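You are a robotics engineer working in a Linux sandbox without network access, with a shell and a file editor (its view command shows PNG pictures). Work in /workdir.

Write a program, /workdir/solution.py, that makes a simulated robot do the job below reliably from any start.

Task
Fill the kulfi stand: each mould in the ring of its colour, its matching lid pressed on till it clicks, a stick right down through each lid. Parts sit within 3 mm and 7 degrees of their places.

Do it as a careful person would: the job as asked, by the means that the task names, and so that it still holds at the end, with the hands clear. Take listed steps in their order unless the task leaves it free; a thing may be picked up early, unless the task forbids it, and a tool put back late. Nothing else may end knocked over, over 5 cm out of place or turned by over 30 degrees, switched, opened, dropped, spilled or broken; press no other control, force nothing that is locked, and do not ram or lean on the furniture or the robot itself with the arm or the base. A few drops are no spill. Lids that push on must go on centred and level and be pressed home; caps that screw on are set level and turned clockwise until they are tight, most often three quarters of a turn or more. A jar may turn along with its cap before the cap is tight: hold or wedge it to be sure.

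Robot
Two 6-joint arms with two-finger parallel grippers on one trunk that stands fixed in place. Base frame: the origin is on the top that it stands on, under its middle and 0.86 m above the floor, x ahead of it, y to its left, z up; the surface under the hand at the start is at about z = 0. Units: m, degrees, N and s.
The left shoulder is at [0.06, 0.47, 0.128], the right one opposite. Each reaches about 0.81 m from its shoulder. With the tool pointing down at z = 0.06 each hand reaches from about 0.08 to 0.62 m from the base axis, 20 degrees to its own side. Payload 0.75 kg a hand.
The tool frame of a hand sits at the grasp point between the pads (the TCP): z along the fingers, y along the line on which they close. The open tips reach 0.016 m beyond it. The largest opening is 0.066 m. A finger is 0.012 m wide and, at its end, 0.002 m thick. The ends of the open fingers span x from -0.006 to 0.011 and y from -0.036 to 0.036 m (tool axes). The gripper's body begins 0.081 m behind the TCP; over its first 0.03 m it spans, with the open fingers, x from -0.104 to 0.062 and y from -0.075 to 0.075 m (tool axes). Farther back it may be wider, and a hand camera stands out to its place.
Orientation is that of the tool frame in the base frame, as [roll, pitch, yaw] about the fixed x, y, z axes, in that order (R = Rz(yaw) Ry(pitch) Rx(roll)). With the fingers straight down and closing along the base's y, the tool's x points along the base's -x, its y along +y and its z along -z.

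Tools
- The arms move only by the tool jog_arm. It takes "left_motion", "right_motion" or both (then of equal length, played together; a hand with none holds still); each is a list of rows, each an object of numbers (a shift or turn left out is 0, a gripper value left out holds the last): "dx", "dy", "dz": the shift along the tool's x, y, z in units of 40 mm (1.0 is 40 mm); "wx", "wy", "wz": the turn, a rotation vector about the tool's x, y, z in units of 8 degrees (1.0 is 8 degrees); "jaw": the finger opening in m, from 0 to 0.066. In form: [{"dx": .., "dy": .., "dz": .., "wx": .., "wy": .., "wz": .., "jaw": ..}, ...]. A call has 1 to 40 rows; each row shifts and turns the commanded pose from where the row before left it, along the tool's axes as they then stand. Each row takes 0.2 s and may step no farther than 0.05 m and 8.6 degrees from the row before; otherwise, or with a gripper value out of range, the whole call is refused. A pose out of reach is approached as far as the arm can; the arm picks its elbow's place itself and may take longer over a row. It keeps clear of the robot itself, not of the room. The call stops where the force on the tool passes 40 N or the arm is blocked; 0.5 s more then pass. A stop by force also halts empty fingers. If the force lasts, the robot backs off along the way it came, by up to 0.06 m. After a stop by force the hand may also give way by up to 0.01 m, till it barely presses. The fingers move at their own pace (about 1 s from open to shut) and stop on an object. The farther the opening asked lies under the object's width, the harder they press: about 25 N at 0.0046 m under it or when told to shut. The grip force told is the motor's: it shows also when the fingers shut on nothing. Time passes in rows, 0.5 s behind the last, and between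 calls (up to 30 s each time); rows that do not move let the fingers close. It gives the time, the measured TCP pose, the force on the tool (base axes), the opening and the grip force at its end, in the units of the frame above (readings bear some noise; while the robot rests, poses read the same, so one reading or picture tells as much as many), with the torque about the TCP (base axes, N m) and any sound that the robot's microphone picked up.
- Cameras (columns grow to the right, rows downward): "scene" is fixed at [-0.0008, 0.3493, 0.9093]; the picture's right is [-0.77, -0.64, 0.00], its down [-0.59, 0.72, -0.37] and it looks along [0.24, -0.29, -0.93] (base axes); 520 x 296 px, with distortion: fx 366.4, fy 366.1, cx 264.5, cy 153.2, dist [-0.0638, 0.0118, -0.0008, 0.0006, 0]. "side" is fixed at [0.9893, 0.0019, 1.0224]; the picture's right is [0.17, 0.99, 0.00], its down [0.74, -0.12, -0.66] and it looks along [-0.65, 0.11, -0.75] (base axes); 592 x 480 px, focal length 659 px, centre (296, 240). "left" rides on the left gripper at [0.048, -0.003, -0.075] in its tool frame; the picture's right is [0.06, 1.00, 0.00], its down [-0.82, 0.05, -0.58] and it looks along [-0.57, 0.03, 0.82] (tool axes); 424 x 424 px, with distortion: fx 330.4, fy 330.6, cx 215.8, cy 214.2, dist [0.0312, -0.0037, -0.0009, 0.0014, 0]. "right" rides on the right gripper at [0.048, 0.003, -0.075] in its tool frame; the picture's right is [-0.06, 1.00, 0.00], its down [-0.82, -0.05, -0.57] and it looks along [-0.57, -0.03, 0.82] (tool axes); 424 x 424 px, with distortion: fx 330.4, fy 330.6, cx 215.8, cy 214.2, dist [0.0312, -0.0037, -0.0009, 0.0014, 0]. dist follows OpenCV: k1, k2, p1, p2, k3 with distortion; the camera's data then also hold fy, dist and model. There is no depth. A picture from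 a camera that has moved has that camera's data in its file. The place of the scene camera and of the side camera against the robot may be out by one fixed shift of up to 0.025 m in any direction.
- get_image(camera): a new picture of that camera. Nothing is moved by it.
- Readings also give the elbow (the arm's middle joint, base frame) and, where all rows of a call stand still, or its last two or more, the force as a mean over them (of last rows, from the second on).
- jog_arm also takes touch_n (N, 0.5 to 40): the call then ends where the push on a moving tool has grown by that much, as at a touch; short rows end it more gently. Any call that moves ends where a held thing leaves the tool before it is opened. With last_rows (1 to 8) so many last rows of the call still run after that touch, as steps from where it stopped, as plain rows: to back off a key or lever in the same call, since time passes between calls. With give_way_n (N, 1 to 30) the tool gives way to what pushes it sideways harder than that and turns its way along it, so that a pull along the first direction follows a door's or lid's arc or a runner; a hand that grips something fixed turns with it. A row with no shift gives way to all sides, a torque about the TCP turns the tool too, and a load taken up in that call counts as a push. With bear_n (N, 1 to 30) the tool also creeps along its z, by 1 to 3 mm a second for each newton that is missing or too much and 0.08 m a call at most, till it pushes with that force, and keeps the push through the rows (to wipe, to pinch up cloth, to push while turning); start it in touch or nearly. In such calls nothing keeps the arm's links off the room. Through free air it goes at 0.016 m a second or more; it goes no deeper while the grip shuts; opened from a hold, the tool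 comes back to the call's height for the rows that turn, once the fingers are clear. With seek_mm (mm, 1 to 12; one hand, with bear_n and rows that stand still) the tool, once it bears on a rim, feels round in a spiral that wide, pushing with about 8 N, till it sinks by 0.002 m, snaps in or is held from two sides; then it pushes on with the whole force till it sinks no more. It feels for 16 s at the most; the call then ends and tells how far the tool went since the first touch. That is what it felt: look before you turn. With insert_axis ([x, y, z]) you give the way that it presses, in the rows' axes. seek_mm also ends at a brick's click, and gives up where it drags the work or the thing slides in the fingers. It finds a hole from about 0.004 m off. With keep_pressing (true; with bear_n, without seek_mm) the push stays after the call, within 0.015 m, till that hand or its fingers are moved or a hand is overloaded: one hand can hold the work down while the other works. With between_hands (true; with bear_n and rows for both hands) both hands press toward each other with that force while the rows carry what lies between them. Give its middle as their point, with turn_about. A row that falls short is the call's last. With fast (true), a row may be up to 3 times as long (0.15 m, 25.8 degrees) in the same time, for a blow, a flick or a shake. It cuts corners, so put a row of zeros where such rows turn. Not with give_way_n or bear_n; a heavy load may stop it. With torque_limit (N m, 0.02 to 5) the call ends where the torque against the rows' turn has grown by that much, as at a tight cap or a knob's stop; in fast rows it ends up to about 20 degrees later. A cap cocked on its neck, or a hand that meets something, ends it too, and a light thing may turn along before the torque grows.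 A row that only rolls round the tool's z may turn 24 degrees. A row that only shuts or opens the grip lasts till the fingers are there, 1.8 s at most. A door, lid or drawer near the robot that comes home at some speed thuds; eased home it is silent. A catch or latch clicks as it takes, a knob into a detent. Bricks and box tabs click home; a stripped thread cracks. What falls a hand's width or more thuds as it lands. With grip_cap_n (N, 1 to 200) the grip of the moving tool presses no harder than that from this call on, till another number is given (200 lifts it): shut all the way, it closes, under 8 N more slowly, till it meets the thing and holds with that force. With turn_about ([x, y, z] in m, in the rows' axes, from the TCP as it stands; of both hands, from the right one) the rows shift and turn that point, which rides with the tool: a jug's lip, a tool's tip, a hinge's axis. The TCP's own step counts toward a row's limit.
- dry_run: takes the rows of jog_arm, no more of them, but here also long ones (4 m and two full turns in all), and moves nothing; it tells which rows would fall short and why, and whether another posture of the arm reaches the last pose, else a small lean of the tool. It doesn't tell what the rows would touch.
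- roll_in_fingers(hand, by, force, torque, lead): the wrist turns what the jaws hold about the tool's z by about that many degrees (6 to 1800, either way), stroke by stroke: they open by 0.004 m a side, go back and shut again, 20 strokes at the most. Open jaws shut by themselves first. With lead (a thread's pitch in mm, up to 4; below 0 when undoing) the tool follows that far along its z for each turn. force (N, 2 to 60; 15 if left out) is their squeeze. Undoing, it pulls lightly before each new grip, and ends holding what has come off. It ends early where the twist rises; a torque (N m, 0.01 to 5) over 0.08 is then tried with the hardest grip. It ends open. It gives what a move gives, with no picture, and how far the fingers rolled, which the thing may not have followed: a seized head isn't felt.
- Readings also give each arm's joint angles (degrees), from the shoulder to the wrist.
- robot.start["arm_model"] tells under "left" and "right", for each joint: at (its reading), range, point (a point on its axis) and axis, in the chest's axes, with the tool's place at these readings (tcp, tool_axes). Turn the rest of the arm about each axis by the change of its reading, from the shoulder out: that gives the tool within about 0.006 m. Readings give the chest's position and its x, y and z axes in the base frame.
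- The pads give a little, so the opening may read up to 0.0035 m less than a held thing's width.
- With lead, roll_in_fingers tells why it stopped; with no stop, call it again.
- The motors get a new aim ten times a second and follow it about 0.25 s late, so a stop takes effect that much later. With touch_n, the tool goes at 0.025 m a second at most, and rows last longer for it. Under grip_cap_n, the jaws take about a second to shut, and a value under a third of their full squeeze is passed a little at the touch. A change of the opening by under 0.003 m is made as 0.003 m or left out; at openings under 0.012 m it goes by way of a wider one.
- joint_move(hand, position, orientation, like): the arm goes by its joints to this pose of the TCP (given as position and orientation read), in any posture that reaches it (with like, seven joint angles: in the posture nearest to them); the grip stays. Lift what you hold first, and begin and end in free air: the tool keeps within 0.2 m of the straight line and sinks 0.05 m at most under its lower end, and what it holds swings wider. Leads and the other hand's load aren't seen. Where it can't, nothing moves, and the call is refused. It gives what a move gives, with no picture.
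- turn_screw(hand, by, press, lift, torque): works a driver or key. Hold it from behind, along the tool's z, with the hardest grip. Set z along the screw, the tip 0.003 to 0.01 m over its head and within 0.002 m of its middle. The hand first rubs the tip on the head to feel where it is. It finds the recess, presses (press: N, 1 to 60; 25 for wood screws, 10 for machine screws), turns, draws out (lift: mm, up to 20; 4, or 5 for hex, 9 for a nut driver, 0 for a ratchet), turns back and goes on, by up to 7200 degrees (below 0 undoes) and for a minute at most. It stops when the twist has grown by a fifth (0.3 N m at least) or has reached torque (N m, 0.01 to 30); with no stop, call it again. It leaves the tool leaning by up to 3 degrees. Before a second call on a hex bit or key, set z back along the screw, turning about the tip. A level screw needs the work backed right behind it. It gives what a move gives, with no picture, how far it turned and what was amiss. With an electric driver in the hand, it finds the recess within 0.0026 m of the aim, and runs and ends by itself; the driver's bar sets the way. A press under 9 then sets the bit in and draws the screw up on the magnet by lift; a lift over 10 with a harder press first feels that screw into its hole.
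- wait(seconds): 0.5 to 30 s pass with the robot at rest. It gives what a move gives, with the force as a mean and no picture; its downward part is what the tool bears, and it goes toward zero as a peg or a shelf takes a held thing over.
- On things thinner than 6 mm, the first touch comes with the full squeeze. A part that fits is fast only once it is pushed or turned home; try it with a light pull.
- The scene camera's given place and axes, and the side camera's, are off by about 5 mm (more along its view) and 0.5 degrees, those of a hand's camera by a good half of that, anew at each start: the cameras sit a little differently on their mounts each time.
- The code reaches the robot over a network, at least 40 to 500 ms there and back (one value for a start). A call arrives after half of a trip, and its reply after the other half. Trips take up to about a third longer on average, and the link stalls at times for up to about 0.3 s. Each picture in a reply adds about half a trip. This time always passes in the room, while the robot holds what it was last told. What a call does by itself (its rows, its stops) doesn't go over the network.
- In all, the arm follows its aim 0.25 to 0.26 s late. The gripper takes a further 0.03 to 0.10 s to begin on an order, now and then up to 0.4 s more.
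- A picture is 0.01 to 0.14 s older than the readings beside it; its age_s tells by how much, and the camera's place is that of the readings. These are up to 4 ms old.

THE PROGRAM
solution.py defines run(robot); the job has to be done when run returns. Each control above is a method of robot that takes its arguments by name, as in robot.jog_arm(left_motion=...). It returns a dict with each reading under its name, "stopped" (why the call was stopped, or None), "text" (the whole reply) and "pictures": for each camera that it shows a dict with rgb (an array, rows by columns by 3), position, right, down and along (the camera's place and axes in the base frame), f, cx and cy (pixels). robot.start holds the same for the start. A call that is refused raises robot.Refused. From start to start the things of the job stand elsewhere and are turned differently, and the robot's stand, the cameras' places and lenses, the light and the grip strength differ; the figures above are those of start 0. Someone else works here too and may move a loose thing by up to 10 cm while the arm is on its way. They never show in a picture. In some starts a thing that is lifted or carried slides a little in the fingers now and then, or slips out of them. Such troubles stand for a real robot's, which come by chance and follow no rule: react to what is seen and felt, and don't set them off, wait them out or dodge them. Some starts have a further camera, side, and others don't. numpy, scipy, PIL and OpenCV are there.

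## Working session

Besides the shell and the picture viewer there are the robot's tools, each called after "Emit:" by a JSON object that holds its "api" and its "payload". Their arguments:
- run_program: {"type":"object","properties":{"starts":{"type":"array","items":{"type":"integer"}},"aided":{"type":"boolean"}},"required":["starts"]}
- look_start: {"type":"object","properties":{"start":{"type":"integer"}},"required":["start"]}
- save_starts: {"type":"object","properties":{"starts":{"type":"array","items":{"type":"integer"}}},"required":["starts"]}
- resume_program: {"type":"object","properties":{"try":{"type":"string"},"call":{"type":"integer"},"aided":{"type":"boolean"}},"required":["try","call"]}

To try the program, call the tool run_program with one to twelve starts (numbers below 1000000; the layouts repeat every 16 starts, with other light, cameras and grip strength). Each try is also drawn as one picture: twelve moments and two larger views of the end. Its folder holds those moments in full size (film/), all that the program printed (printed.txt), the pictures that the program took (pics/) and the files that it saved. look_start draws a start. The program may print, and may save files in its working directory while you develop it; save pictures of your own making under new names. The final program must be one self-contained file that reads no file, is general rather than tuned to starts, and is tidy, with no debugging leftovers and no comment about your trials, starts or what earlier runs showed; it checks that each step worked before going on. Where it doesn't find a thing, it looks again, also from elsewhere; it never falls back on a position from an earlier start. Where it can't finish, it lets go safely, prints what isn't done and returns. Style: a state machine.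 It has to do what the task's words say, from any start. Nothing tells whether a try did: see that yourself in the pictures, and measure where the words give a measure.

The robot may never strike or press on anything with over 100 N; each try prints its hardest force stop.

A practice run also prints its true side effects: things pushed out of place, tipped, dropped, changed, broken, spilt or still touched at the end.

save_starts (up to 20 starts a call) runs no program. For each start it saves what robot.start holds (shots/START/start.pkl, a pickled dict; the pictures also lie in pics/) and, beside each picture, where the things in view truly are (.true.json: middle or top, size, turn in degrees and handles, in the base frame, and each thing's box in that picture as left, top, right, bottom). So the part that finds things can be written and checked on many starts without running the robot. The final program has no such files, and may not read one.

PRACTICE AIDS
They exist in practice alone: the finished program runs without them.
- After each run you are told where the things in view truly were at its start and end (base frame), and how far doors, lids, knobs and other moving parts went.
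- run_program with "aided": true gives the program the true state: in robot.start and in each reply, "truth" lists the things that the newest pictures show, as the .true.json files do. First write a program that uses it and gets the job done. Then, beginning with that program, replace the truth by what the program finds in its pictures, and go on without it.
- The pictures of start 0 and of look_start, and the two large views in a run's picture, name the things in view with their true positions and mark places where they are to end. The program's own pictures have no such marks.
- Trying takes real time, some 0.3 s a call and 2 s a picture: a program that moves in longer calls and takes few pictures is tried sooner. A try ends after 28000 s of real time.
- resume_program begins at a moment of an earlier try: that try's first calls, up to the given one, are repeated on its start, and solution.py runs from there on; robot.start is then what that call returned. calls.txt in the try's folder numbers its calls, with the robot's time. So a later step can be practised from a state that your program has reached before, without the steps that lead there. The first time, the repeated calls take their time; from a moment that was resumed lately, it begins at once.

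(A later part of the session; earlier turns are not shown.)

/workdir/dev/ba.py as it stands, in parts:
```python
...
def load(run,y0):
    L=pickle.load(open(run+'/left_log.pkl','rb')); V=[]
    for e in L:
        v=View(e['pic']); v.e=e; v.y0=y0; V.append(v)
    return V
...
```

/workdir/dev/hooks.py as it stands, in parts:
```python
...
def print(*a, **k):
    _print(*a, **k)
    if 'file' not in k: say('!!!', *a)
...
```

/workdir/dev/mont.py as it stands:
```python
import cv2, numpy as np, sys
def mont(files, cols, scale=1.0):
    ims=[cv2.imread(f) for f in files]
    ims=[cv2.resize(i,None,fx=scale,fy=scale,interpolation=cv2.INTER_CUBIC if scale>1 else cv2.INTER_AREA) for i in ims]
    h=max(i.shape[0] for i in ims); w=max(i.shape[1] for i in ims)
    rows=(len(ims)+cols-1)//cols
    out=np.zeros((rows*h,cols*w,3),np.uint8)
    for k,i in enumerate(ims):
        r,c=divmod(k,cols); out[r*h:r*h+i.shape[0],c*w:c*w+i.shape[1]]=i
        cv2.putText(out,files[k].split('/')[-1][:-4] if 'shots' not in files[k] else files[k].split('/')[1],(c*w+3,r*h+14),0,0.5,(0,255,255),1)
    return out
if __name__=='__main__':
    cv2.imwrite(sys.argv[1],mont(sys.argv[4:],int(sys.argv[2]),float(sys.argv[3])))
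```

View /tmp/m.png

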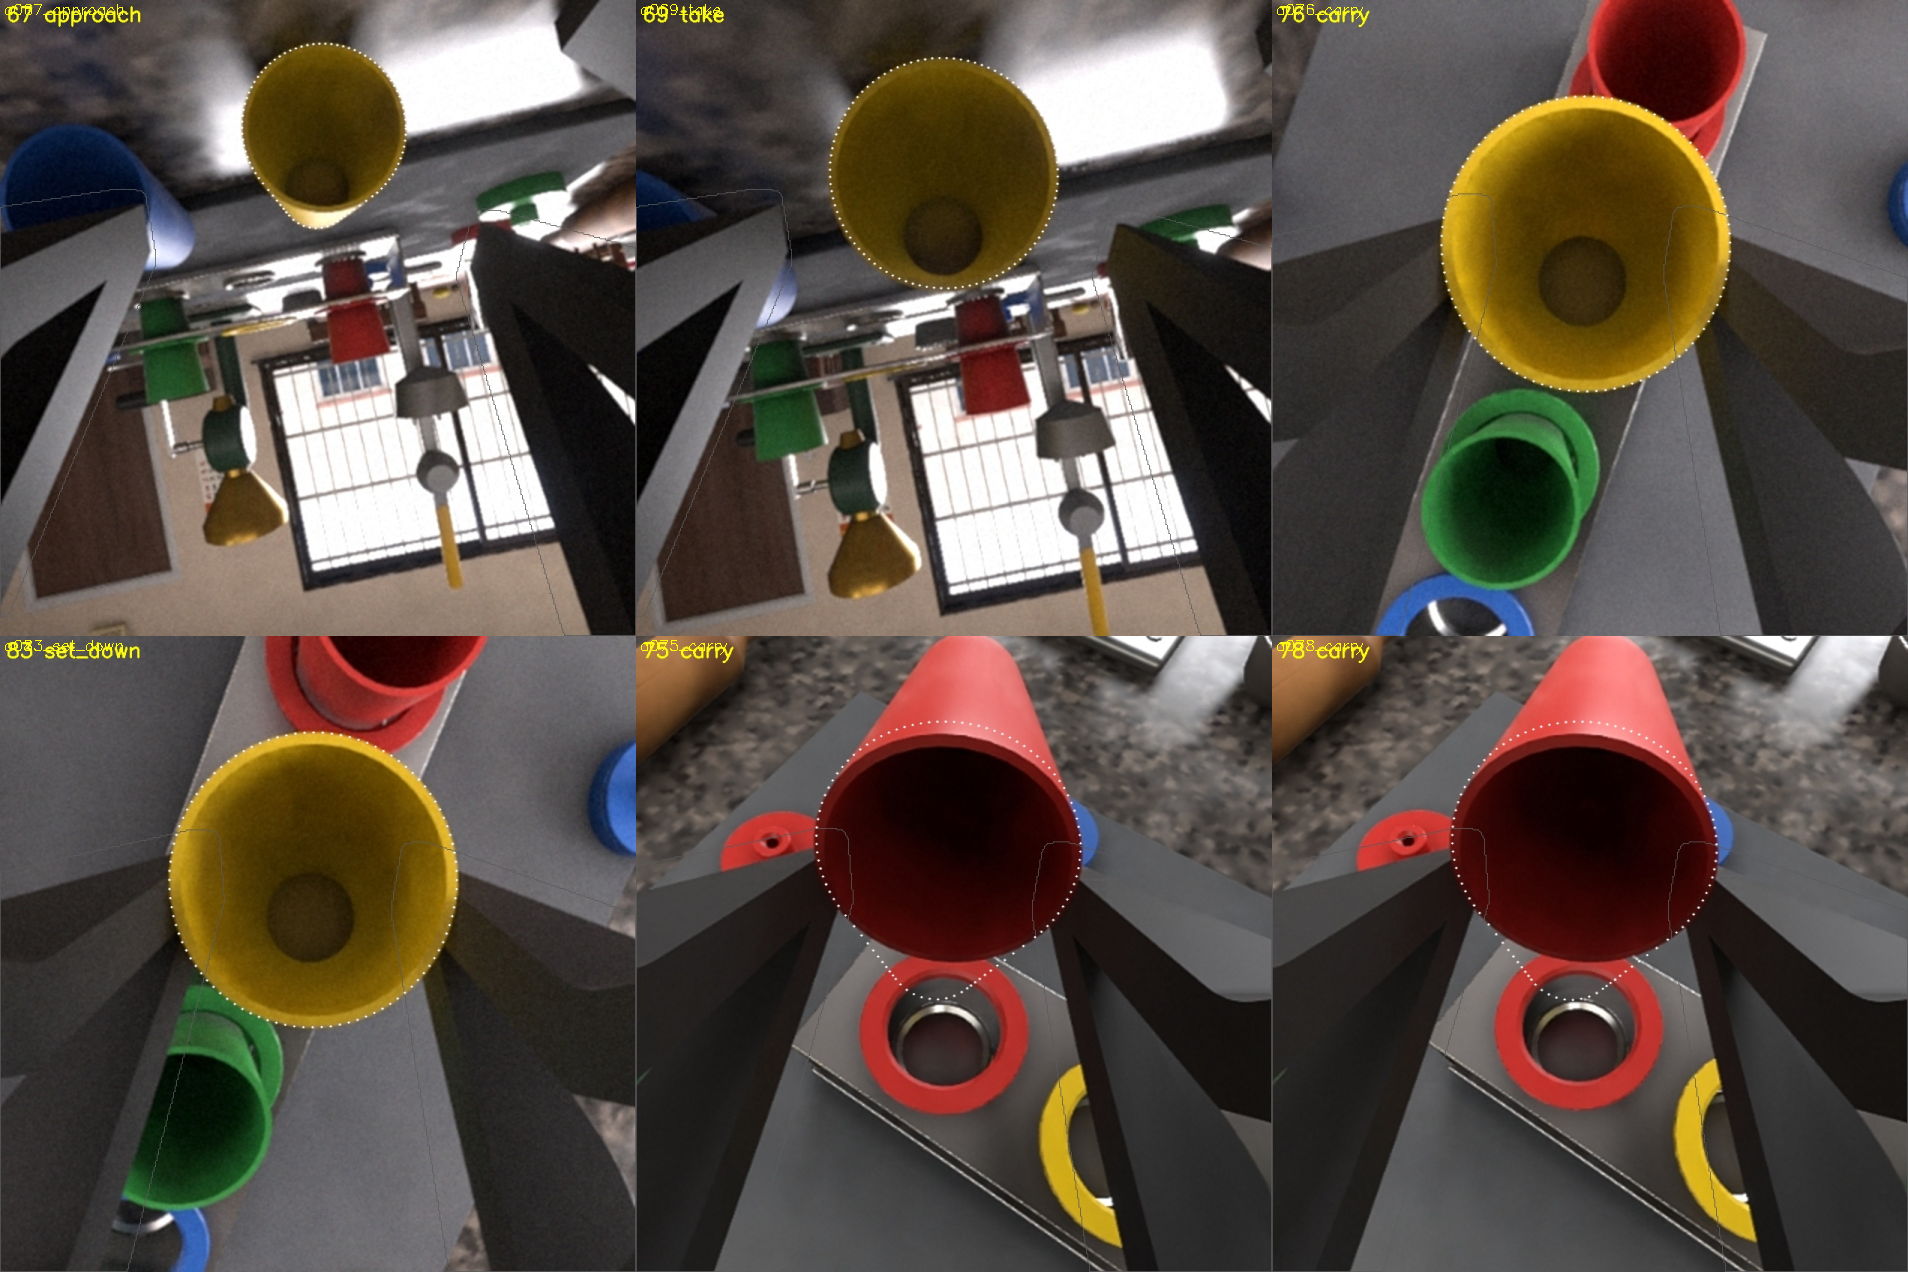

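```bash
cd /workdir/dev && grep -n 'fit blue mould' ../runs/013_start3/log.txt | awk '{print $2}' | uniq | head -5 | tr '\n' ' '; grep -n 'fit blue mould' ../runs/013_start8/log.txt | awk '{print $1,$2}' | uniq | head -12 | tr '\n' ' '; cat > t_in.py <<'P'
from exp import *
import re,glob
tiles=[]
for run,col in (('013_start3','blue'),('013_start8','blue'),('013_start8','yellow'),('013_start7','yellow'),('011_start2','green'),('013_start7','red')):
    log=pickle.load(open(f'/workdir/runs/{run}/log.pkl','rb'))
    ns=[]
    for l in open(f'/workdir/runs/{run}/log.txt'):
        if f'fit {col} mould' in l and int(l.split()[0]) not in ns: ns.append(int(l.split()[0]))
    print(run,col,ns)
    for n in (ns[0],ns[1]):
        im=log[n][2]['pictures']['left']['rgb'][...,::-1].astype(np.float32)
        tiles.append(np.uint8(255*(im/255)**0.5))
cv2.imwrite('/tmp/m.png',np.vstack([np.hstack(tiles[i:i+4]) for i in range(0,12,4)]))
P
python3 t_in.py
```

```text
295 312 314 324 327 271:168 376 282:177 399 283:177 399 284:177 399 287:179 401 288:179 401 289:179 401 300:185 411 301:185 411 302:185 411 305:187 414 306:187 414 013_start3 blue [130, 137, 139, 145, 147, 154, 156, 163, 165, 169, 171]
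013_start8 blue [168, 177, 179, 185, 187, 195, 197, 205, 207, 211, 213]
013_start8 yellow [67, 75, 77, 109, 117, 119, 126, 128, 132, 134, 138, 140]
013_start7 yellow [111, 120, 122, 151, 159, 161, 171]
011_start2 green [77, 85, 88, 97]
013_start7 red [67, 75, 78, 81, 84, 87]
```

View /tmp/m.png

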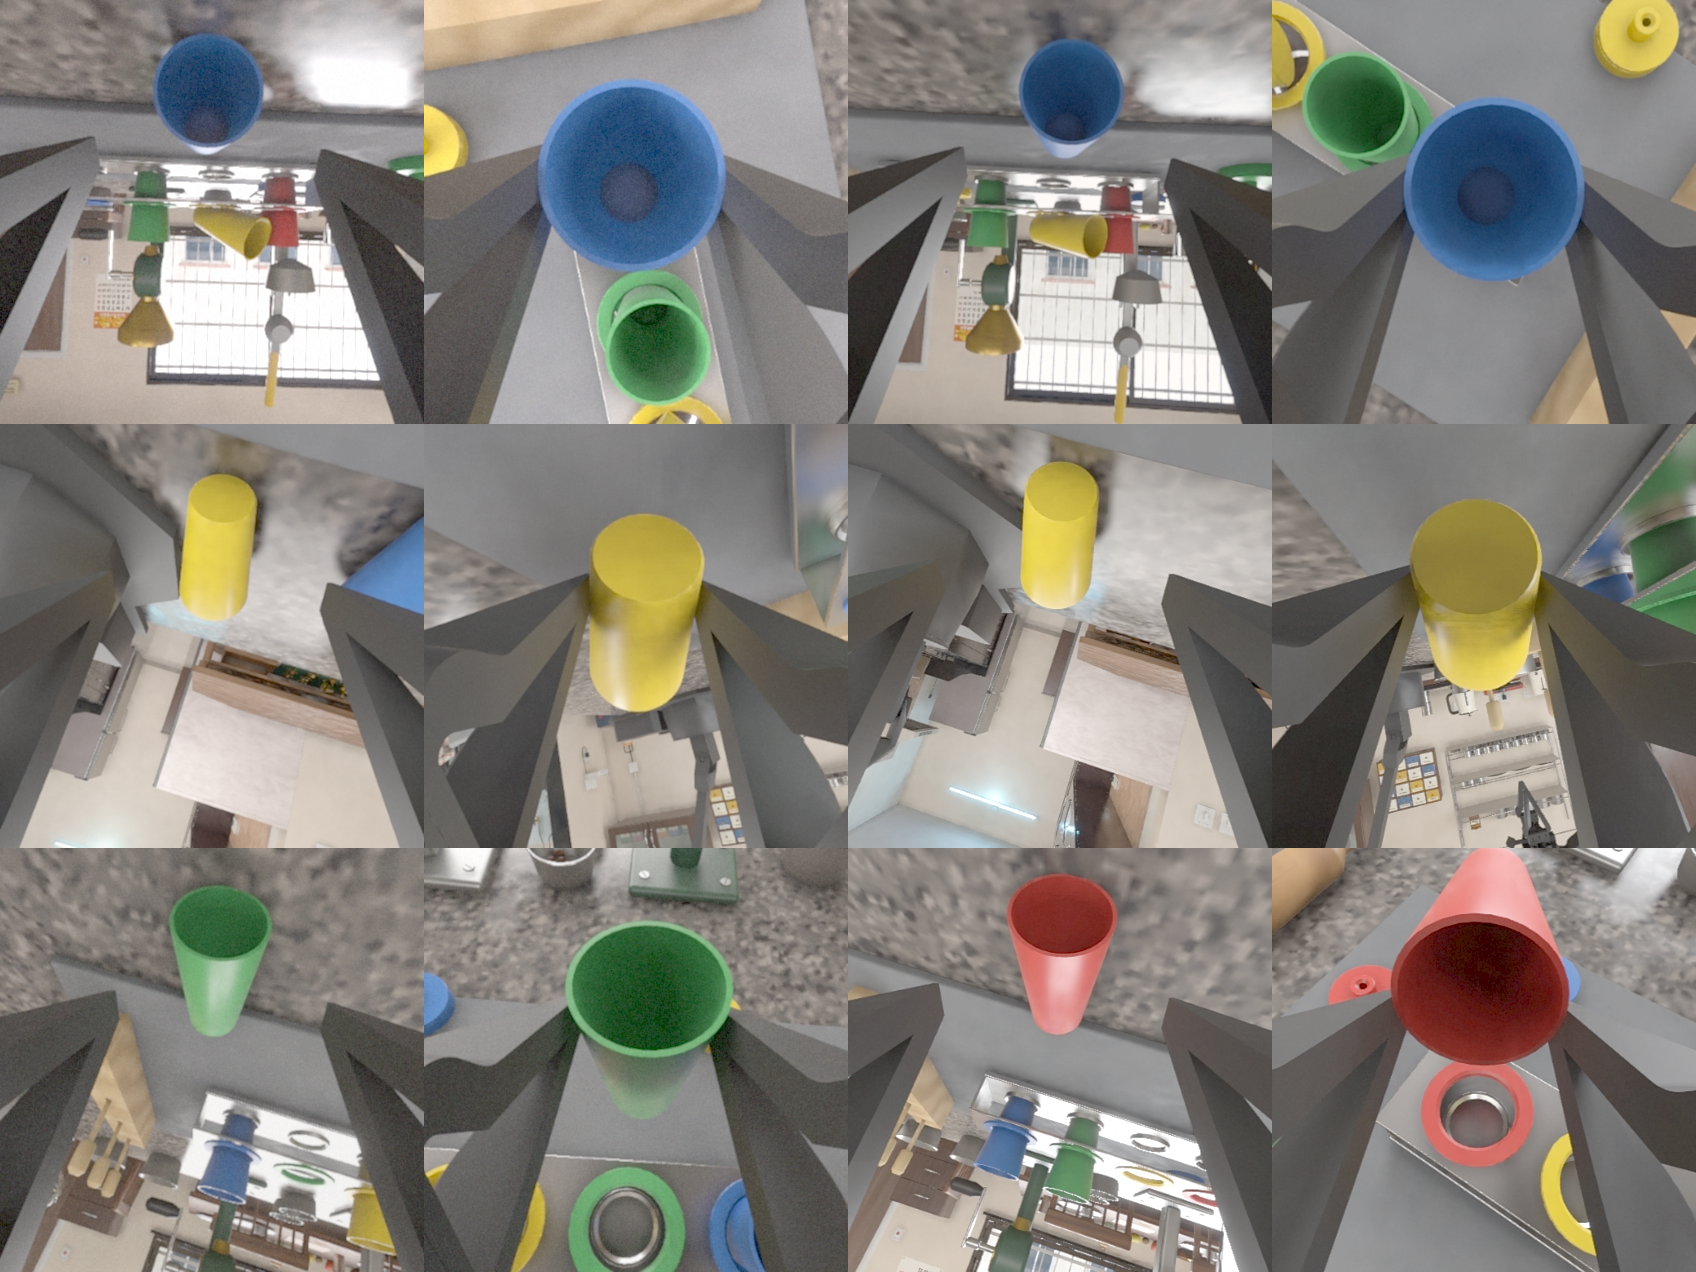

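```bash
cd /workdir && grep -m1 'jog_arm {' runs/013_start5/log.txt; awk '/APPROACH \(.stick./{c++} c>=1' runs/013_start1/log.txt | awk '!/fit stick/ || !seen[$1]++' | head -90 | cut -c1-170
```

```text
132  208    # jog_arm {'stopped': "stopped in row 5 (left hand): the force on the tool changed by as much as was asked; the commanded pose now lies on the row's line, as far along as the tool got", 'stopped in row 5 (left hand)': "the force on the tool changed by as much as was asked; the commanded pose now lies on the row's line, as far along as the tool got"}
386  624 APPROACH ('stick', 'red') 1
387  636      mv 20 [399.   22.8 148. ] hd 96 ln -50 lead [ 0.4  1.8 -3.2] F [0.8 0.8 0.5] gap 65.9 q [42, 20, 92, 49, 39, 103]
388  636    # dry_run {'every row is in reach': ''}
389  636     still True [100.   99.8  44.7]
389  636     fit stick mid [404.3 -36.7  60.5] ax [ 0.4  0.3 57.3] moved [-0.5 -0.2  0.2] seen 1.00 q 0.83 | err [-3.5 -3.4 -1.5] tilt 0/1
389  636 TAKE ('stick', 'red') 1
390  637      mv 4 [399.3  -9.1 120.2] hd 96 ln -50 lead [ 2.  -2.5  2.1] F [-3.9  3.1 -0.2] gap 65.9 q 
391  637     still True [100.   99.8  43.3]
392  639      mv 5 [403.7 -31.3 103.3] hd 96 ln -50 lead [-0.3 -1.8  1.1] F [-2.7  3.5  0.3] gap 35.8 q 
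392  639     centred: miss [-0.3 -0.5 -0.1]
393  641      mv 1 [404.1 -32.2 103.2] hd 96 ln -50 lead [-0.9 -1.   1.1] F [-3.2  3.3  0.8] gap 12.6 q 
394  643      mv 7 [404.9 -32.6 148.2] hd 96 ln -49 lead [-1.3 -0.8 20.3] F [ 0.9  0.2 -3.1] gap 12.6 q 
394  643 CARRY ('stick', 'red') 1
395  647      mv 17 [316.4 296.  230. ] hd 60 ln -50 lead [-2.3  1.2  1.9] F [ 3.3 -0.4 -0.2] gap 12.6 q [7, -3, 108, 42, 97, 62]
396  647     fit stick mid [314.9 292.3 188.5] ax [ 0.1  2.2 57.3] moved [0.9 0.6 1.1] seen 0.41 q 1.00 | err [ 2.1 -0.4  2.5] tilt 2/2
396  647     fit red lid mid [314.1 291.4  96.4] ax [-0.4 -0.2 57.3] moved [ 0.2 -0.8  0. ] seen 0.10 q 1.00 | err [ 2.3 -0.3  1.4] tilt 0/0
396  647 SET_DOWN ('stick', 'red') 1
397  648      mv 4 [314.7 293.5 209. ] hd 60 ln -49 lead [-1.2 -0.8 -2.5] F [ 0.3 -0.4  1.7] gap 12.6 q 
398  648     fit stick mid [313.6 290.8 168.1] ax [-0.1  0.8 57.3] moved [0.1 0.  0.1] seen 0.40 q 1.00 | err [2.8 0.1 3.1] tilt 1/0
399  650      mv 2 [314.6 293.6 208.6] hd 60 ln -49 lead [-0.9  0.2 -1.9] F [ 0.3 -0.4  0. ] gap 12.6 q 
400  651      mv 2 [314.7 293.4 208.8] hd 60 ln -49 lead [-0.9  1.3 -2.1] F [ 1.4 -0.9  1.3] gap 12.6 q 
401  652      mv 2 [314.5 293.5 208.5] hd 60 ln -49 lead [-0.8  2.3 -1.8] F [ 0.8 -0.3  1.1] gap 12.6 q 
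402  653      mv 2 [314.4 294.7 208.1] hd 60 ln -49 lead [-0.4  1.9 -1.4] F [ 1.7 -0.6  1.1] gap 12.6 q 
402  653     centred: miss [-0.5  0.2 85.1]
403  656      mv 11 [313.6 295.  196.6] hd 60 ln -49 lead [ 0.2  1.7 -3.5] F [-0.4 -0.8  1.5] gap 12.6 q [8, -2, 112, 40, 92, 58]
404  657      mv 3 [313.6 295.2 194.6] hd 60 ln -49 lead [ 0.2  1.5 -3.7] F [-0.7  0.2  1.7] gap 12.6 q 
404  657     lowered: left 0.1 point [313.1 291.8  99. ]
404  657     centred: miss [-0.9  0.5 71.6]
405  663      mv 27 [314.1 295.  124.4] hd 60 ln -49 lead [-1.1  1.8 -4.9] F [-1.6  0.3  6.1] gap 12.6 q [8, 5, 120, 41, 82, 48]
406  664      mv 2 [314.1 295.  124.3] hd 60 ln -49 lead [-1.1  1.8 -6.2] F [ 0.5 -0.3  7.3] gap 12.6 q 
407  665      mv 2 [314.5 294.5 124.1] hd 60 ln -49 lead [-1.6  2.3 -7.4] F [1.4 0.3 9.4] gap 12.6 q 
408  666      mv 2 [314.8 293.8 123.9] hd 60 ln -49 lead [-2.   3.  -8.3] F [ 2.1  1.  12.6] gap 12.6 q 
408  666     lowered: left 1.0 point [314.6 289.5  28.4]
409  667      mv 1 [313.2 295.9 119.1] hd 60 ln -49 lead [-0.4  0.9 -3.6] F [ 0.5 -0.2  1.6] gap 35.6 q 
410  669      mv 4 [327.5 321.3 146.3] hd 60 ln -49 lead [2.6 1.7 3.9] F [ 0.8 -0.7 -2.6] gap 35.6 q 
410  669 CHECK ('stick', 'red') 1
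411  674      mv 23 [284.2 249.2 199.5] hd 59 ln 10 lead [-0.5 -0.5 -1.3] F [ 0.8 -0.7  1.7] gap 65.7 q [50, -6, 104, -13, 85, 108]
412  674     fit stick mid [313.9 291.4  82.7] ax [-0.   0.1 57.3] moved [-0.1  0.   1.3] seen 1.00 q 1.00 | err [ 2.1 -1.3  2.7] tilt 0/0
412  674 APPROACH ('stick', 'yellow') 1
413  681      mv 30 [339.2 -24.8 176.5] hd -68 ln 10 lead [-0.8 -1.9  1.1] F [-2.3  4.2 -1. ] gap 65.7 q [60, 40, 40, -3, 90, -10]
414  681    # dry_run {'every row is in reach': ''}
415  681     still True [100.   97.5  54.5]
415  681     fit stick mid [343.3 -33.8  60.8] ax [ 0.7  0.6 57.3] moved [-0.5  0.5  0.1] seen 1.00 q 0.68 | err [-4.5 -0.5 -1.2] tilt 1/1
415  681 TAKE ('stick', 'yellow') 1
416  683      mv 4 [345.2 -29.1 134.5] hd -67 ln 10 lead [-0.9  0.3 -1.9] F [ 0.  -1.   1.9] gap 65.7 q 
417  683     still True [100.   99.9  45.5]
418  685      mv 5 [342.9 -36.1 107.8] hd -68 ln 10 lead [-0.6  0.6 -2.7] F [ 0.  -0.5  1.6] gap 35.6 q 
419  686      mv 2 [343.1 -36.1 107.1] hd -68 ln 10 lead [-0.2  0.9 -2.2] F [-0.8  0.1  1.1] gap 35.6 q 
420  687      mv 2 [343.5 -35.8 106.1] hd -68 ln 10 lead [ 0.6  1.3 -1.2] F [-1.2  2.4 -0.3] gap 35.6 q 
420  687     centred: miss [-1.1 -0.5 -2.2]
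421  688      mv 1 [343.9 -35.5 105.9] hd -68 ln 10 lead [ 0.2  1.  -1. ] F [-0.5 -0.4  4. ] gap 12.7 q 
422  690      mv 7 [344.3 -36.6 160.9] hd -69 ln 10 lead [0.9 0.9 0.5] F [-3.8  6.9 -2.4] gap 12.7 q 
422  690 CARRY ('stick', 'yellow') 1
423  696      mv 24 [314.5 224.6 231.2] hd -45 ln 9 lead [-0.8  0.9  4.8] F [ 3.1 -2.5  1.9] gap 12.7 q [44, -7, 99, -3, 79, -4]
424  696     fit stick mid [312.  226.4 189.2] ax [-1.2  1.  57.3] moved [-0.8  0.8  2.5] seen 0.54 q 1.00 | err [ 0.2 -0.3  3.2] tilt 2/1
424  696     fit yellow lid mid [313.1 224.   97.6] ax [ 0.4 -0.1 57.3] moved [ 0.3 -0.4  0. ] seen 0.53 q 0.80 | err [ 0.3 -0.6  2.6] tilt 0/0
424  696 SET_DOWN ('stick', 'yellow') 1
425  698      mv 4 [316.4 222.8 210.8] hd -45 ln 8 lead [-0.2 -0.9 -2.9] F [ 0.2 -0.5  1.6] gap 12.7 q 
426  698     fit stick mid [312.9 225.6 168.6] ax [-0.1  0.1 57.3] moved [-0.2  0.2  0. ] seen 0.55 q 1.00 | err [ 0.  -0.1  3.6] tilt 0/2
427  699      mv 2 [316.2 222.1 209.2] hd -45 ln 8 lead [ 0.2 -0.7 -1.2] F [-0.6  0.   0.8] gap 12.7 q 
428  700      mv 2 [316.6 221.7 206.2] hd -45 ln 8 lead [ 0.4 -1.3  1.8] F [-2.   2.1 -2. ] gap 12.7 q 
429  701      mv 2 [317.  221.3 206.3] hd -45 ln 8 lead [ 0.7 -1.8  1.7] F [-2.5  2.3 -2. ] gap 12.7 q 
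430  702      mv 2 [317.6 220.8 206.3] hd -45 ln 8 lead [ 0.5 -1.9  1.7] F [-2.8  1.7 -1.3] gap 12.7 q 
430  702     centred: miss [ 0.1  0.2 81.3]
431  704      mv 8 [318.8 219.2 200.8] hd -45 ln 8 lead [-0.7 -0.4 -2.6] F [-0.1 -1.1  1.9] gap 12.7 q 
432  705      mv 2 [318.8 219.  199.2] hd -45 ln 8 lead [-0.6 -0.2 -2.3] F [-0.4  0.   1.7] gap 12.7 q 
433  707      mv 3 [318.4 219.3 197.2] hd -45 ln 8 lead [-0.3 -0.5 -1.9] F [ 1.2 -0.1  2.2] gap 12.7 q 
434  708      mv 2 [318.  219.5 195.8] hd -45 ln 8 lead [ 0.1 -0.6 -1.1] F [ 1.2 -0.3  2. ] gap 12.7 q 
434  708     lowered: left -0.7 point [313.9 222.7  99.4]
435  709      mv 2 [318.  219.5 195.7] hd -45 ln 8 lead [-0.4  0.4 -1. ] F [ 0.7 -1.2  1.3] gap 12.7 q 
436  710      mv 2 [317.2 220.4 194. ] hd -45 ln 8 lead [-0.2  0.5  0.7] F [ 1.5 -1.9  1.4] gap 12.7 q 
436  710     centred: miss [-0.4 -0.2 69. ]
437  716      mv 26 [318.3 219.9 129.3] hd -45 ln 8 lead [-1.2  0.9 -3.6] F [-0.3  0.   2.1] gap 12.7 q [44, -2, 112, -3, 61, -3]
438  716      mv 2 [318.1 220.  127.2] hd -45 ln 8 lead [-1.1  0.8 -3.6] F [-0.4 -0.2  1.3] gap 12.7 q 
439  718      mv 2 [318.3 219.7 126.3] hd -45 ln 8 lead [-1.2  1.2 -4.7] F [-0.9  1.3  6.4] gap 12.7 q 
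439  718     lowered: left 1.2 point [314.9 222.2  29.8]
440  719      mv 1 [318.1 219.8 124.3] hd -45 ln 8 lead [-1.1  1.1 -2.7] F [-0.4  0.4  0.9] gap 35.8 q 
441  720      mv 4 [312.8 223.6 162.7] hd -45 ln 8 lead [ 2.3 -0.4  7.8] F [ 0.7 -0.6 -2.6] gap 35.8 q 
441  720 CHECK ('stick', 'yellow') 1
442  722      mv 7 [279.2 262.7 201.9] hd -45 ln 9 lead [-1.3  2.3  1.9] F [ 3.2 -2.8  0.6] gap 65.8 q 
443  722     fit stick mid [313.1 224.2  79.6] ax [-0.1  0.2 57.3] moved [-0.1  0.2 -3. ] seen 1.00 q 0.92 | err [ 1.3 -1.5 -0.4] tilt 0/0
443  722 APPROACH ('stick', 'green') 1
444  729      mv 26 [283.8 -29.3 177.2] hd -75 ln 5 lead [-3.1 -1.8  0.8] F [-3.1  7.9 -2. ] gap 65.8 q [66, 39, 42, -3, 94, -11]
445  729    # dry_run {'every row is in reach': ''}
446  729     still True [100.   97.   58.4]
446  729     fit stick mid [283.4 -32.5  60.7] ax [ 0.7  0.2 57.3] moved [-0.2  0.5  0.1] seen 1.00 q 0.67 | err [-4.4  0.8 -1.3] tilt 1/1
446  729 TAKE ('stick', 'green') 1
447  730      mv 4 [286.5 -32.4 138.6] hd -74 ln 5 lead [-0.9  1.6  2.7] F [ 1.7 -3.3  1.6] gap 65.8 q 
448  730     still True [100.   99.3  52.4]
449  732      mv 6 [287.1 -34.9 107.1] hd -75 ln 5 lead [-1.3  1.7 -2.3] F [ 0.2 -0.2  1.5] gap 35.7 q 
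```

```bash
cd /workdir/dev && cat > t_stops.py <<'P'
import pickle,glob,re,sys
import numpy as np
for run in sorted(glob.glob(f'/workdir/runs/{sys.argv[1]}_*')):
    log=pickle.load(open(run+'/log.pkl','rb')); L=open(run+'/log.txt').read().splitlines()
    step=miss=None; out=[]
    for i,l in enumerate(L):
        if 'SET_DOWN' in l: step=l.split('SET_DOWN')[1]
        if 'centred' in l: miss=l.split('miss')[1]
        if 'as was asked' in l:
            n=int(l.split()[0]); r=log[n][2]; k=log[n][1]
            prev=[x[2] for x in log[:n] if 'left_ft_force' in x[2]][-1]
            out.append(f"{run[-10:]} {n} {step} miss{miss} t{k['touch_n']} row {r['stopped'].split()[3]}/{len(k['left_motion'])} F {prev['left_ft_force']}->{r['left_ft_force']} {L[i+1].split('lowered:')[-1][:11]}")
    print('\n'.join(out))
P
python3 t_stops.py 013 | sed "s/[',()]//g; s/  */ /g" | cut -c1-140
```

```text
013_start0 239 lid red 1 miss [ 0.2 -0.2 10.5] t9 row 5/5 F [-2.5 1.9 -0.6]->[0.8 0.0 3.1] left 7.4 p
013_start0 278 lid green 1 miss [ 0. -0.9 9.5] t9 row 4/4 F [-1.3 1.3 -0.1]->[-1.1 0.8 0.4] left 7.4 p
013_start0 298 lid green 3 miss [-0.4 -0.2 12. ] t9 row 5/5 F [-2.9 2.8 -1.0]->[-0.9 0.5 0.5] left 8.1 p
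013_start1 259 lid blue 2 miss [-0.2 -0.4 17.6] t9 row 7/7 F [-1.0 0.1 1.0]->[-0.6 1.4 3.2] left 5.5 p
013_start1 508 stick green 5 miss [ 0.1 -0.5 83.7] t6 row 7/10 F [-3.0 3.4 -1.2]->[0.3 1.0 -0.9] left 6.9 p
13_start11 125 lid red 1 miss [-0.9 0.4 11.5] t9 row 5/5 F [-1.3 1.6 -0.2]->[-1.5 0.9 -1.8] left 4.2 p
13_start11 319 stick yellow 2 miss [ 0.1 0.1 70.9] t9 row 24/26 F [0.1 -0.3 1.4]->[-0.4 -0.9 3.3] left 5.7 p
13_start11 395 stick green 1 miss [-0.3 -0.4 83. ] t6 row 7/10 F [-2.7 3.3 -1.9]->[-1.9 3.0 -3.0] left 8.9 p
013_start3 84 mould yellow 2 miss [ 0.7 0.3 44.1] t6 row 9/12 F [0.4 -0.2 2.1]->[-1.0 1.4 -1.0] left 6.2 p
013_start3 94 mould yellow 3 miss [-0.6 1. 41.2] t6 row 9/10 F [-1.7 0.1 1.6]->[0.6 -2.0 1.6] left 6.9 p
013_start3 100 mould yellow 4 miss [-0.4 0.6 43.5] t6 row 10/12 F [1.3 -0.6 2.5]->[-1.5 1.3 -0.5] left 6.1 p
013_start3 107 mould yellow 5 miss [ 0.2 0.5 44.4] t6 row 11/13 F [0.1 -2.4 1.9]->[-0.9 0.0 -0.6] left 5.3 p
013_start3 151 mould blue 2 miss [-0.7 -0.5 43. ] t6 row 10/12 F [-0.3 0.5 1.1]->[-1.0 2.3 -1.0] left 5.7 p
013_start3 166 mould blue 4 miss [ 0.4 -0.2 46.1] t6 row 11/14 F [0.4 -0.9 2.2]->[-1.2 1.6 0.3] left 6.0 p
013_start3 283 stick red 1 miss [ 0.4 -0.2 70.7] t9 row 26/26 F [0.4 -0.8 1.4]->[-1.4 0.8 4.1] left 4.0 p
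013_start3 294 stick red 2 miss [-0.1 0.3 85.3] t6 row 9/11 F [-1.2 1.2 -1.4]->[0.4 -0.2 3.0] left 10.7 
013_start4 130 lid red 1 miss [-0.2 -0.4 10.5] t9 row 5/5 F [-2.5 0.6 -1.4]->[-0.6 0.2 2.3] left 8.3 p
013_start4 142 lid red 2 miss [ 0.2 0.4 11.9] t9 row 5/5 F [-2.4 2.0 -1.5]->[1.1 -0.1 3.1] left 8.2 p
013_start4 154 lid red 3 miss [-0.3 0.4 11.9] t9 row 5/5 F [-1.9 1.3 -0.6]->[-0.4 0.1 2.8] left 7.7 p
013_start4 241 lid green 1 miss [-0.3 0.3 9.5] t9 row 4/4 F [-2.5 2.0 0.2]->[-0.2 1.1 -0.8] left 6.8 p
013_start4 251 lid green 2 miss [ 0.1 0.3 13.8] t9 row 6/6 F [-2.5 3.0 -0.5]->[-1.3 1.4 0.2] left 8.6 p
013_start4 322 lid blue 2 miss [ 0. -0.1 10.7] t9 row 5/5 F [-2.7 3.7 -1.2]->[0.7 0.6 3.0] left 7.1 p
013_start4 366 stick red 1 miss [-0.1 0.2 86.5] t6 row 8/12 F [-4.3 0.5 -0.4]->[-0.9 -0.2 0.0] left 9.6 p
013_start4 468 stick blue 1 miss [ 0.4 0.4 71.2] t9 row 10/26 F [4.1 -4.4 2.3]->[-2.5 3.3 -2.3] left 65.9 
013_start5 132 lid red 1 miss [-0.9 -0.4 11.6] t9 row 5/5 F [-1.3 0.7 0.5]->[-0.7 0.3 -0.1] left 7.6 p
013_start5 143 lid red 2 miss [-0.4 0.2 15.2] t9 row 6/6 F [-2.5 1.7 -1.6]->[-1.5 1.7 0.0] left 8.5 p
013_start5 155 lid red 3 miss [-0.3 0.6 12.5] t9 row 5/6 F [-2.5 0.9 -1.0]->[-0.5 0.2 -1.2] left 7.3 p
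013_start5 166 lid red 4 miss [ 0.1 0.6 10.7] t9 row 5/5 F [-2.3 2.3 -1.2]->[-1.8 1.8 -1.2] left 6.9 p
013_start5 254 lid green 3 miss [ 0.4 0.1 13. ] t9 row 6/6 F [-2.4 3.4 -1.3]->[-1.0 -0.2 1.0] left 7.8 p
013_start5 362 stick red 1 miss [ 0.4 -0. 84.5] t6 row 8/11 F [-2.9 -0.2 -1.7]->[-2.4 0.8 -0.8] left 9.8 p
013_start5 374 stick red 2 miss [ 0.7 -0.2 82.9] t6 row 8/9 F [-4.0 0.6 -1.4]->[-1.7 -0.2 -1.7] left 6.1 p
013_start5 407 stick yellow 1 miss [-0.1 -0.3 81.9] t6 row 7/9 F [-3.0 3.0 -0.4]->[-1.1 0.1 1.1] left 9.6 p
013_start5 499 stick green 2 miss [-0. -0.3 73.3] t9 row 14/27 F [2.6 -3.6 6.3]->[-0.7 1.4 -2.3] left 48.1 
013_start7 382 stick blue 1 miss [ 0.2 -0.3 85.2] t6 row 6/11 F [-3.1 3.8 -1.8]->[-2.3 3.7 -2.0] left 12.0 
013_start7 390 stick blue 2 miss [-0.5 0. 84.9] t6 row 6/11 F [-2.8 6.2 -2.5]->[-2.6 4.4 -2.6] left 13.1 
013_start7 401 stick blue 3 miss [ 0.8 -0.4 73.4] t9 row 10/27 F [2.4 -4.9 4.0]->[-2.3 3.6 -1.8] left 70.7 
013_start7 414 stick blue 4 miss [-0.1 0.6 70.4] t9 row 11/26 F [2.2 -3.3 4.9]->[-1.5 3.2 -1.0] left 63.4 
013_start8 123 mould yellow 2 miss [-0.4 -0.5 43. ] t6 row 10/12 F [-2.8 3.1 -0.2]->[0.8 -3.0 1.4] left 8.1 p
013_start8 129 mould yellow 3 miss [-0.3 0.4 45. ] t6 row 10/13 F [0.0 -0.4 1.2]->[-1.0 1.6 -0.6] left 7.5 p
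013_start8 135 mould yellow 4 miss [ 0.7 0.7 43.7] t6 row 9/12 F [0.9 0.0 2.1]->[1.6 -2.3 2.6] left 6.6 p
013_start8 144 mould yellow 5 miss [-0.6 0.7 41.6] t6 row 8/11 F [-2.2 2.9 -0.2]->[1.5 -2.1 1.6] left 7.6 p
013_start8 191 mould blue 2 miss [-0.7 0.8 39.8] t6 row 8/9 F [-2.1 5.7 0.1]->[-1.0 1.5 -0.4] left 7.8 p
013_start8 201 mould blue 3 miss [-0.5 -0.2 43.2] t6 row 10/12 F [0.6 -1.0 1.6]->[0.4 -0.6 0.8] left 6.8 p
013_start8 208 mould blue 4 miss [ 0.7 0.3 45.8] t6 row 12/14 F [0.2 -0.9 1.4]->[1.4 -0.1 -0.3] left 4.8 p
013_start8 217 mould blue 5 miss [-0.2 -0. 39.1] t6 row 8/9 F [0.2 4.2 -1.5]->[0.0 -1.3 1.1] left 8.3 p
```

```bash
cd /workdir && awk '/APPROACH \(.stick., .blue/{c++} c>=1' runs/013_start4/log.txt | awk '!/fit stick/ || !seen[$1]++' | head -36 | cut -c1-170;  awk '/APPROACH \(.stick., .red/{c++} c>=1' runs/013_start5/log.txt | awk '!/fit stick/ || !seen[$1]++' | head -60 | cut -c1-170
```

```text
451  763 APPROACH ('stick', 'blue') 1
452  769      mv 23 [252.  -24.4 179.4] hd -64 ln 0 lead [-1.6 -0.4 -0.8] F [-1.7  8.1 -2.4] gap 65.8 q [69, 39, 41, 1, 103, 5]
453  769    # dry_run {'every row is in reach': ''}
454  769     still True [100.   99.1  66.7]
454  769     fit stick mid [249.9 -21.3  61.1] ax [ 0.4  0.7 57.3] moved [-1.  -0.6  0. ] seen 1.00 q 0.56 | err [ 1.5 -1.2 -0.9] tilt 1/1
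454  769 TAKE ('stick', 'blue') 1
455  771      mv 5 [251.7 -23.4 130. ] hd -64 ln -1 lead [-1.7  0.4 11.4] F [ 3.7 -8.4  0.5] gap 65.8 q 
456  771     still True [100.   97.8  60.5]
457  773      mv 4 [252.2 -24.5 108.9] hd -64 ln -0 lead [-1.8  1.3  4.6] F [ 2.9 -5.9  0.3] gap 35.8 q 
457  773     centred: miss [ 0.  -1.1  0.7]
458  774      mv 1 [251.1 -23.1 104.7] hd -64 ln -0 lead [-0.7 -0.6  9.1] F [ 0.  -1.   0.3] gap 12.7 q 
459  777      mv 7 [251.6 -23.2 161.4] hd -64 ln -0 lead [-0.8 -1.  -1.3] F [-2.7  6.6 -1.5] gap 12.7 q 
459  777 CARRY ('stick', 'blue') 1
460  779      mv 9 [337.1  99.9 227.2] hd -60 ln -1 lead [-3.2  2.   7.3] F [ 4.4 -5.8  1.3] gap 12.7 q [53, 22, 60, 2, 102, -7]
461  779     fit stick mid [335.6 101.4 184.5] ax [ 0.6  2.3 57.2] moved [-0.4 -0.8  1.2] seen 0.49 q 0.74 | err [ 0.1 -0.5 -0.5] tilt 2/2
461  779     fit blue lid mid [333.5 100.8  96. ] ax [-0.2  0.1 57.3] moved [ 0.6 -0.2  0. ] seen 0.49 q 1.00 | err [ 0.1 -0.1  1. ] tilt 0/0
461  779 SET_DOWN ('stick', 'blue') 1
462  782      mv 4 [333.4  98.3 212.1] hd -60 ln -5 lead [ 0.4 -1.5 -2. ] F [-3.8  4.7 -2.5] gap 12.7 q 
463  782     fit stick mid [331.1 101.6 168.1] ax [ 2.2 -1.9 57.2] moved [-0.9  1.3 -1.2] seen 0.50 q 0.66 | err [ 1.7 -2.3 -1.9] tilt 3/4
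464  783      mv 2 [333.   99.  211.3] hd -60 ln -5 lead [ 0.2  0.7 -0.1] F [ 1.7 -2.9  1.9] gap 12.7 q 
465  785      mv 2 [332.7 100.  207.8] hd -60 ln -6 lead [0.4 2.  3.3] F [ 2.4 -4.6  2. ] gap 12.7 q 
466  786      mv 2 [333.2 101.2 206.4] hd -60 ln -6 lead [0.4 1.6 4.8] F [ 3.9 -5.4  1.7] gap 12.7 q 
466  786     centred: miss [-0.4  0.4 81.6]
467  788      mv 9 [334.  101.3 195.9] hd -60 ln -6 lead [-0.4  1.5  5.1] F [ 4.1 -4.4  2.3] gap 12.7 q [54, 25, 62, 1, 102, -7]
467  788     lowered: left -0.3 point [333.9 101.3  98.2]
467  788     centred: miss [ 0.4  0.4 71.2]
468  791    # jog_arm {'stopped': "stopped in row 10 (left hand): the force on the tool changed by as much as was asked; the commanded pose now lies on the row's line, as
468  791     lowered: left 65.9 point [333.8 101.4  92.9]
468  791 !!! set_down: the stick does not go down
468  791 RECOVER ('stick', 'blue') 1
468  791 !!! recover: out of reach
468  791 RECOVER ('stick', 'blue') 2
468  791 !!! recover: out of reach
468  791 RECOVER ('stick', 'blue') 3
468  791 !!! recover: out of reach
468  791 RECOVER ('stick', 'blue') 4
345  492 APPROACH ('stick', 'red') 1
346  502      mv 30 [422.1  35.1 152. ] hd 92 ln -50 lead [ 0.9  1.7 -7. ] F [ 1.6 -0.6  1.7] gap 66.0 q [38, 23, 87, 55, 48, 99]
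347  502    # dry_run {'every row is in reach': ''}
348  502     still True [100.   93.   48.9]
348  502     fit stick mid [423.7 -22.8  60.5] ax [ 0.3 -0.1 57.3] moved [-1.2  1.6  0.1] seen 1.00 q 0.80 | err [ 1.8  0.  -1.5] tilt 0/1
348  502 TAKE ('stick', 'red') 1
349  504      mv 5 [420.5   4.  122.3] hd 92 ln -50 lead [ 1.9 -2.1  0.1] F [-3.8  3.8  0.2] gap 66.0 q 
350  504     still True [100.   99.5  41. ]
351  505      mv 6 [423.2 -17.4 104.2] hd 92 ln -50 lead [-0.1 -2.1  0.1] F [-3.6  4.  -0.3] gap 36.0 q 
351  505     centred: miss [-0.5 -0.2  0.8]
352  508      mv 1 [424.1 -19.7 105.3] hd 93 ln -50 lead [-1.1  0.2 -0.7] F [0.9 0.5 3.6] gap 12.6 q 
353  510      mv 7 [424.9 -20.  152.2] hd 93 ln -50 lead [-0.7 -0.4 18.3] F [ 1.3 -1.  -3.1] gap 12.6 q 
353  510 CARRY ('stick', 'red') 1
354  513      mv 16 [327.3 306.9 232.6] hd 60 ln -51 lead [-1.7  0.8  0.9] F [ 4.8 -0.4 -0.3] gap 12.6 q [4, -1, 105, 47, 101, 61]
355  513     fit stick mid [325.2 304.3 190.4] ax [ 0.5  1.2 57.3] moved [-0.7  1.1  2.1] seen 0.43 q 1.00 | err [-0.7  1.1  1.4] tilt 1/1
355  513     fit red lid mid [325.9 303.4  95.8] ax [-0.1  0.2 57.3] moved [-0.2 -0.3  0. ] seen 0.16 q 0.96 | err [-0.1  0.3  0.8] tilt 0/0
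355  513 SET_DOWN ('stick', 'red') 1
356  515      mv 5 [325.9 305.  211.2] hd 60 ln -51 lead [ 0.6 -0.8 -4.2] F [ 1.6 -0.3  2. ] gap 12.6 q 
357  515     fit stick mid [323.9 302.8 169.1] ax [ 0.2  0.7 57.3] moved [0.  0.1 0.5] seen 0.44 q 0.98 | err [-1.1  0.7  2.1] tilt 1/0
358  516      mv 2 [326.3 305.2 209.6] hd 60 ln -51 lead [ 1.2  0.  -1.8] F [-0.8  0.5  0.7] gap 12.3 q 
359  517      mv 2 [326.8 305.2 208.5] hd 60 ln -51 lead [ 2.4  0.5 -0.7] F [-2.8  0.5 -0.2] gap 12.3 q 
360  518      mv 2 [327.9 305.4 207.9] hd 60 ln -51 lead [ 3.   0.7 -0.1] F [-3.5 -0.5 -2.4] gap 12.3 q 
361  519      mv 2 [329.4 305.8 207.5] hd 60 ln -51 lead [2.2 0.6 0.3] F [-2.9 -0.2 -1.7] gap 12.3 q 
361  519     centred: miss [ 0.4 -0.  84.5]
362  521    # jog_arm {'stopped': "stopped in row 8 (left hand): the force on the tool changed by as much as was asked; the commanded pose now lies on the row's line, as 
362  521     lowered: left 9.8 point [328.4 302.3 108.1]
362  521 !!! set_down: the stick does not go in
362  521 RECOVER ('stick', 'red') 1
363  525      mv 13 [332.4 306.4 308.7] hd 60 ln -50 lead [-3.6 -1.1  5.7] F [ 0.5  0.5 -2.4] gap 12.6 q [5, -2, 91, 49, 111, 73]
363  525 CARRY ('stick', 'red') 2
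364  526      mv 6 [327.7 305.7 229.7] hd 60 ln -50 lead [-1.1 -1.7 -3.3] F [ 0.8 -0.2  1.1] gap 12.6 q 
365  526     fit stick mid [325.6 304.4 187.7] ax [-0.1 -0.5 57.3] moved [0.2 0.4 0.4] seen 0.44 q 1.00 | err [-0.3  1.3  2.7] tilt 0/1
365  526     fit red lid mid [325.9 303.4  95.8] ax [-0.1  0.2 57.3] moved [0. 0. 0.] seen 0.07 q 0.00 | err [-0.1  0.3  0.8] tilt 0/0
365  526 SET_DOWN ('stick', 'red') 2
366  528      mv 4 [327.2 303.8 209.1] hd 60 ln -50 lead [-0.7  0.  -2.9] F [0.5 0.1 1.6] gap 12.3 q 
367  528     fit stick mid [325.3 302.6 167.4] ax [ 0.  -0.3 57.3] moved [ 0.  -0.1  0. ] seen 0.42 q 1.00 | err [-0.7  1.4  2.4] tilt 0/1
368  529      mv 2 [327.2 303.7 208.6] hd 60 ln -50 lead [-0.4  0.3 -2. ] F [-0.9 -0.7  1.6] gap 12.3 q 
369  530      mv 2 [327.2 303.9 207.9] hd 60 ln -50 lead [ 0.1  0.4 -1.3] F [-2.2  0.1  0.4] gap 12.3 q 
370  531      mv 2 [327.3 303.8 207.3] hd 59 ln -50 lead [ 0.7  0.7 -0.7] F [-1.7 -0.2 -1.7] gap 12.3 q 
371  532      mv 2 [327.6 303.9 206.3] hd 60 ln -50 lead [1.3 0.9 0.2] F [-3.2 -0.3 -0.9] gap 12.3 q 
372  533      mv 2 [327.9 304.  206. ] hd 59 ln -50 lead [2.  1.  0.5] F [-3.1  0.2 -1.3] gap 12.3 q 
373  534      mv 2 [329.5 303.9 205.5] hd 60 ln -50 lead [1.1 1.2 1. ] F [-4.   0.6 -1.4] gap 12.3 q 
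373  534     centred: miss [ 0.7 -0.2 82.9]
374  536    # jog_arm {'stopped': "stopped in row 8 (left hand): the force on the tool changed by as much as was asked; the commanded pose now lies on the row's line, as 
374  536     lowered: left 6.1 point [326.6 303.3 104.4]
374  536 !!! set_down: the stick does not go in
374  536 RECOVER ('stick', 'red') 2
375  539      mv 13 [331.1 306.6 310.6] hd 59 ln -50 lead [-3.5 -2.3  3.4] F [ 0.7 -0.7 -2.2] gap 12.6 q [5, -2, 90, 49, 112, 73]
375  539 CARRY ('stick', 'red') 3
376  541      mv 7 [328.2 305.  231.1] hd 60 ln -50 lead [-1.6 -1.2 -5. ] F [-0.7 -0.4  1.9] gap 12.6 q 
377  541     fit stick mid [326.  303.3 188.8] ax [ 0.3  0.  57.3] moved [-0.2  0.  -0. ] seen 0.45 q 1.00 | err [-1.   1.2  2.8] tilt 0/1
377  541     fit red lid mid [325.7 304.   95.8] ax [-0.1  0.1 57.3] moved [-0.2  0.6 -0. ] seen 0.12 q 1.00 | err [-0.3 -0.2  0.8] tilt 0/0
377  541 SET_DOWN ('stick', 'red') 3
378  543      mv 4 [328.7 304.6 210.3] hd 60 ln -50 lead [-2.4  0.  -4.2] F [ 1.1 -1.3  1.2] gap 12.6 q 
379  543     fit stick mid [327.  302.9 168.5] ax [ 0.   0.1 57.3] moved [0.1 0.  0. ] seen 0.44 q 1.00 | err [-1.   0.8  2.5] tilt 0/1
380  544      mv 2 [327.6 305.  208.5] hd 59 ln -51 lead [-1.9  0.3 -1.6] F [ 1.2 -0.6  1. ] gap 12.6 q 
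380  544     centred: miss [-0.4 -0.3 85.9]
381  547      mv 12 [326.8 304.9 196.6] hd 60 ln -50 lead [-1.1  0.4 -4. ] F [0.2 0.4 1.3] gap 12.6 q [5, 1, 109, 46, 96, 57]
382  548      mv 3 [326.5 305.2 193.9] hd 60 ln -50 lead [-0.8  0.2 -3.8] F [0.1 0.2 1.3] gap 12.6 q 
382  548     lowered: left -0.3 point [324.5 303.9  98. ]
```

```bash
cd /workdir && grep -n 'cannot be made out\|has turned' runs/013_start{0,5,7,11}/log.txt | cut -c1-120; python3 dev/mont.py /tmp/m.png 4 0.56 runs/013_start4/a461* runs/013_start4/a463* runs/013_start5/a355* runs/013_start5/a357* $(for s in 0 11 5; do for n in $(grep 'cannot be made out' runs/013_start$s/log.txt | awk '{print $1}' | head -2); do ls runs/013_start$s/a$n*; done; done) runs/013_start7/a37[5-9]*  runs/013_start7/a38[0-1]*
```

```text
runs/013_start0/log.txt:849:503  926 !!! set_down: the stick cannot be made out in the fingers
runs/013_start0/log.txt:861:506  932 !!! carry: the stick cannot be made out in the fingers
runs/013_start0/log.txt:873:509  938 !!! carry: the stick cannot be made out in the fingers
runs/013_start0/log.txt:885:512  944 !!! carry: the stick cannot be made out in the fingers
runs/013_start0/log.txt:907:517  951 !!! set_down: the stick has turned in the fingers
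runs/013_start5/log.txt:927:529  798 !!! carry: the stick cannot be made out in the fingers
runs/013_start7/log.txt:140: 75  179 !!! carry: the red mould cannot be made out in the fingers
runs/013_start7/log.txt:152: 78  183 !!! carry: the red mould cannot be made out in the fingers
runs/013_start7/log.txt:164: 81  188 !!! carry: the red mould cannot be made out in the fingers
runs/013_start7/log.txt:176: 84  192 !!! carry: the red mould cannot be made out in the fingers
runs/013_start7/log.txt:188: 87  197 !!! carry: the red mould cannot be made out in the fingers
runs/013_start7/log.txt:743:419  918 !!! set_down: the stick has turned in the fingers
runs/013_start11/log.txt:814:450  757 !!! set_down: the stick cannot be made out in the fingers
runs/013_start11/log.txt:836:455  765 !!! set_down: the stick cannot be made out in the fingers
runs/013_start11/log.txt:848:458  771 !!! carry: the stick cannot be made out in the fingers
runs/013_start11/log.txt:860:461  777 !!! carry: the stick cannot be made out in the fingers[ WARN:0@0.049] global loadsave.cpp:275 findDecoder imread_('runs/013_start7/a38[0-1]*'): can't open/read file: check file path/integrity
Traceback (most recent call last):
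  File "/workdir/dev/mont.py", line 13, in <module>
    cv2.imwrite(sys.argv[1],mont(sys.argv[4:],int(sys.argv[2]),float(sys.argv[3])))
                            ~~~~^^^^^^^^^^^^^^^^^^^^^^^^^^^^^^^^^^^^^^^^^^^^^^^^^^
  File "/workdir/dev/mont.py", line 4, in mont
    ims=[cv2.resize(i,None,fx=scale,fy=scale,interpolation=cv2.INTER_CUBIC if scale>1 else cv2.INTER_AREA) for i in ims]
         ~~~~~~~~~~^^^^^^^^^^^^^^^^^^^^^^^^^^^^^^^^^^^^^^^^^^^^^^^^^^^^^^^^^^^^^^^^^^^^^^^^^^^^^^^^^^^^^^^
cv2.error: OpenCV(4.12.0) /io/opencv/modules/imgproc/src/resize.cpp:4208: error: (-215:Assertion failed) !ssize.empty() in function 'resize'
```

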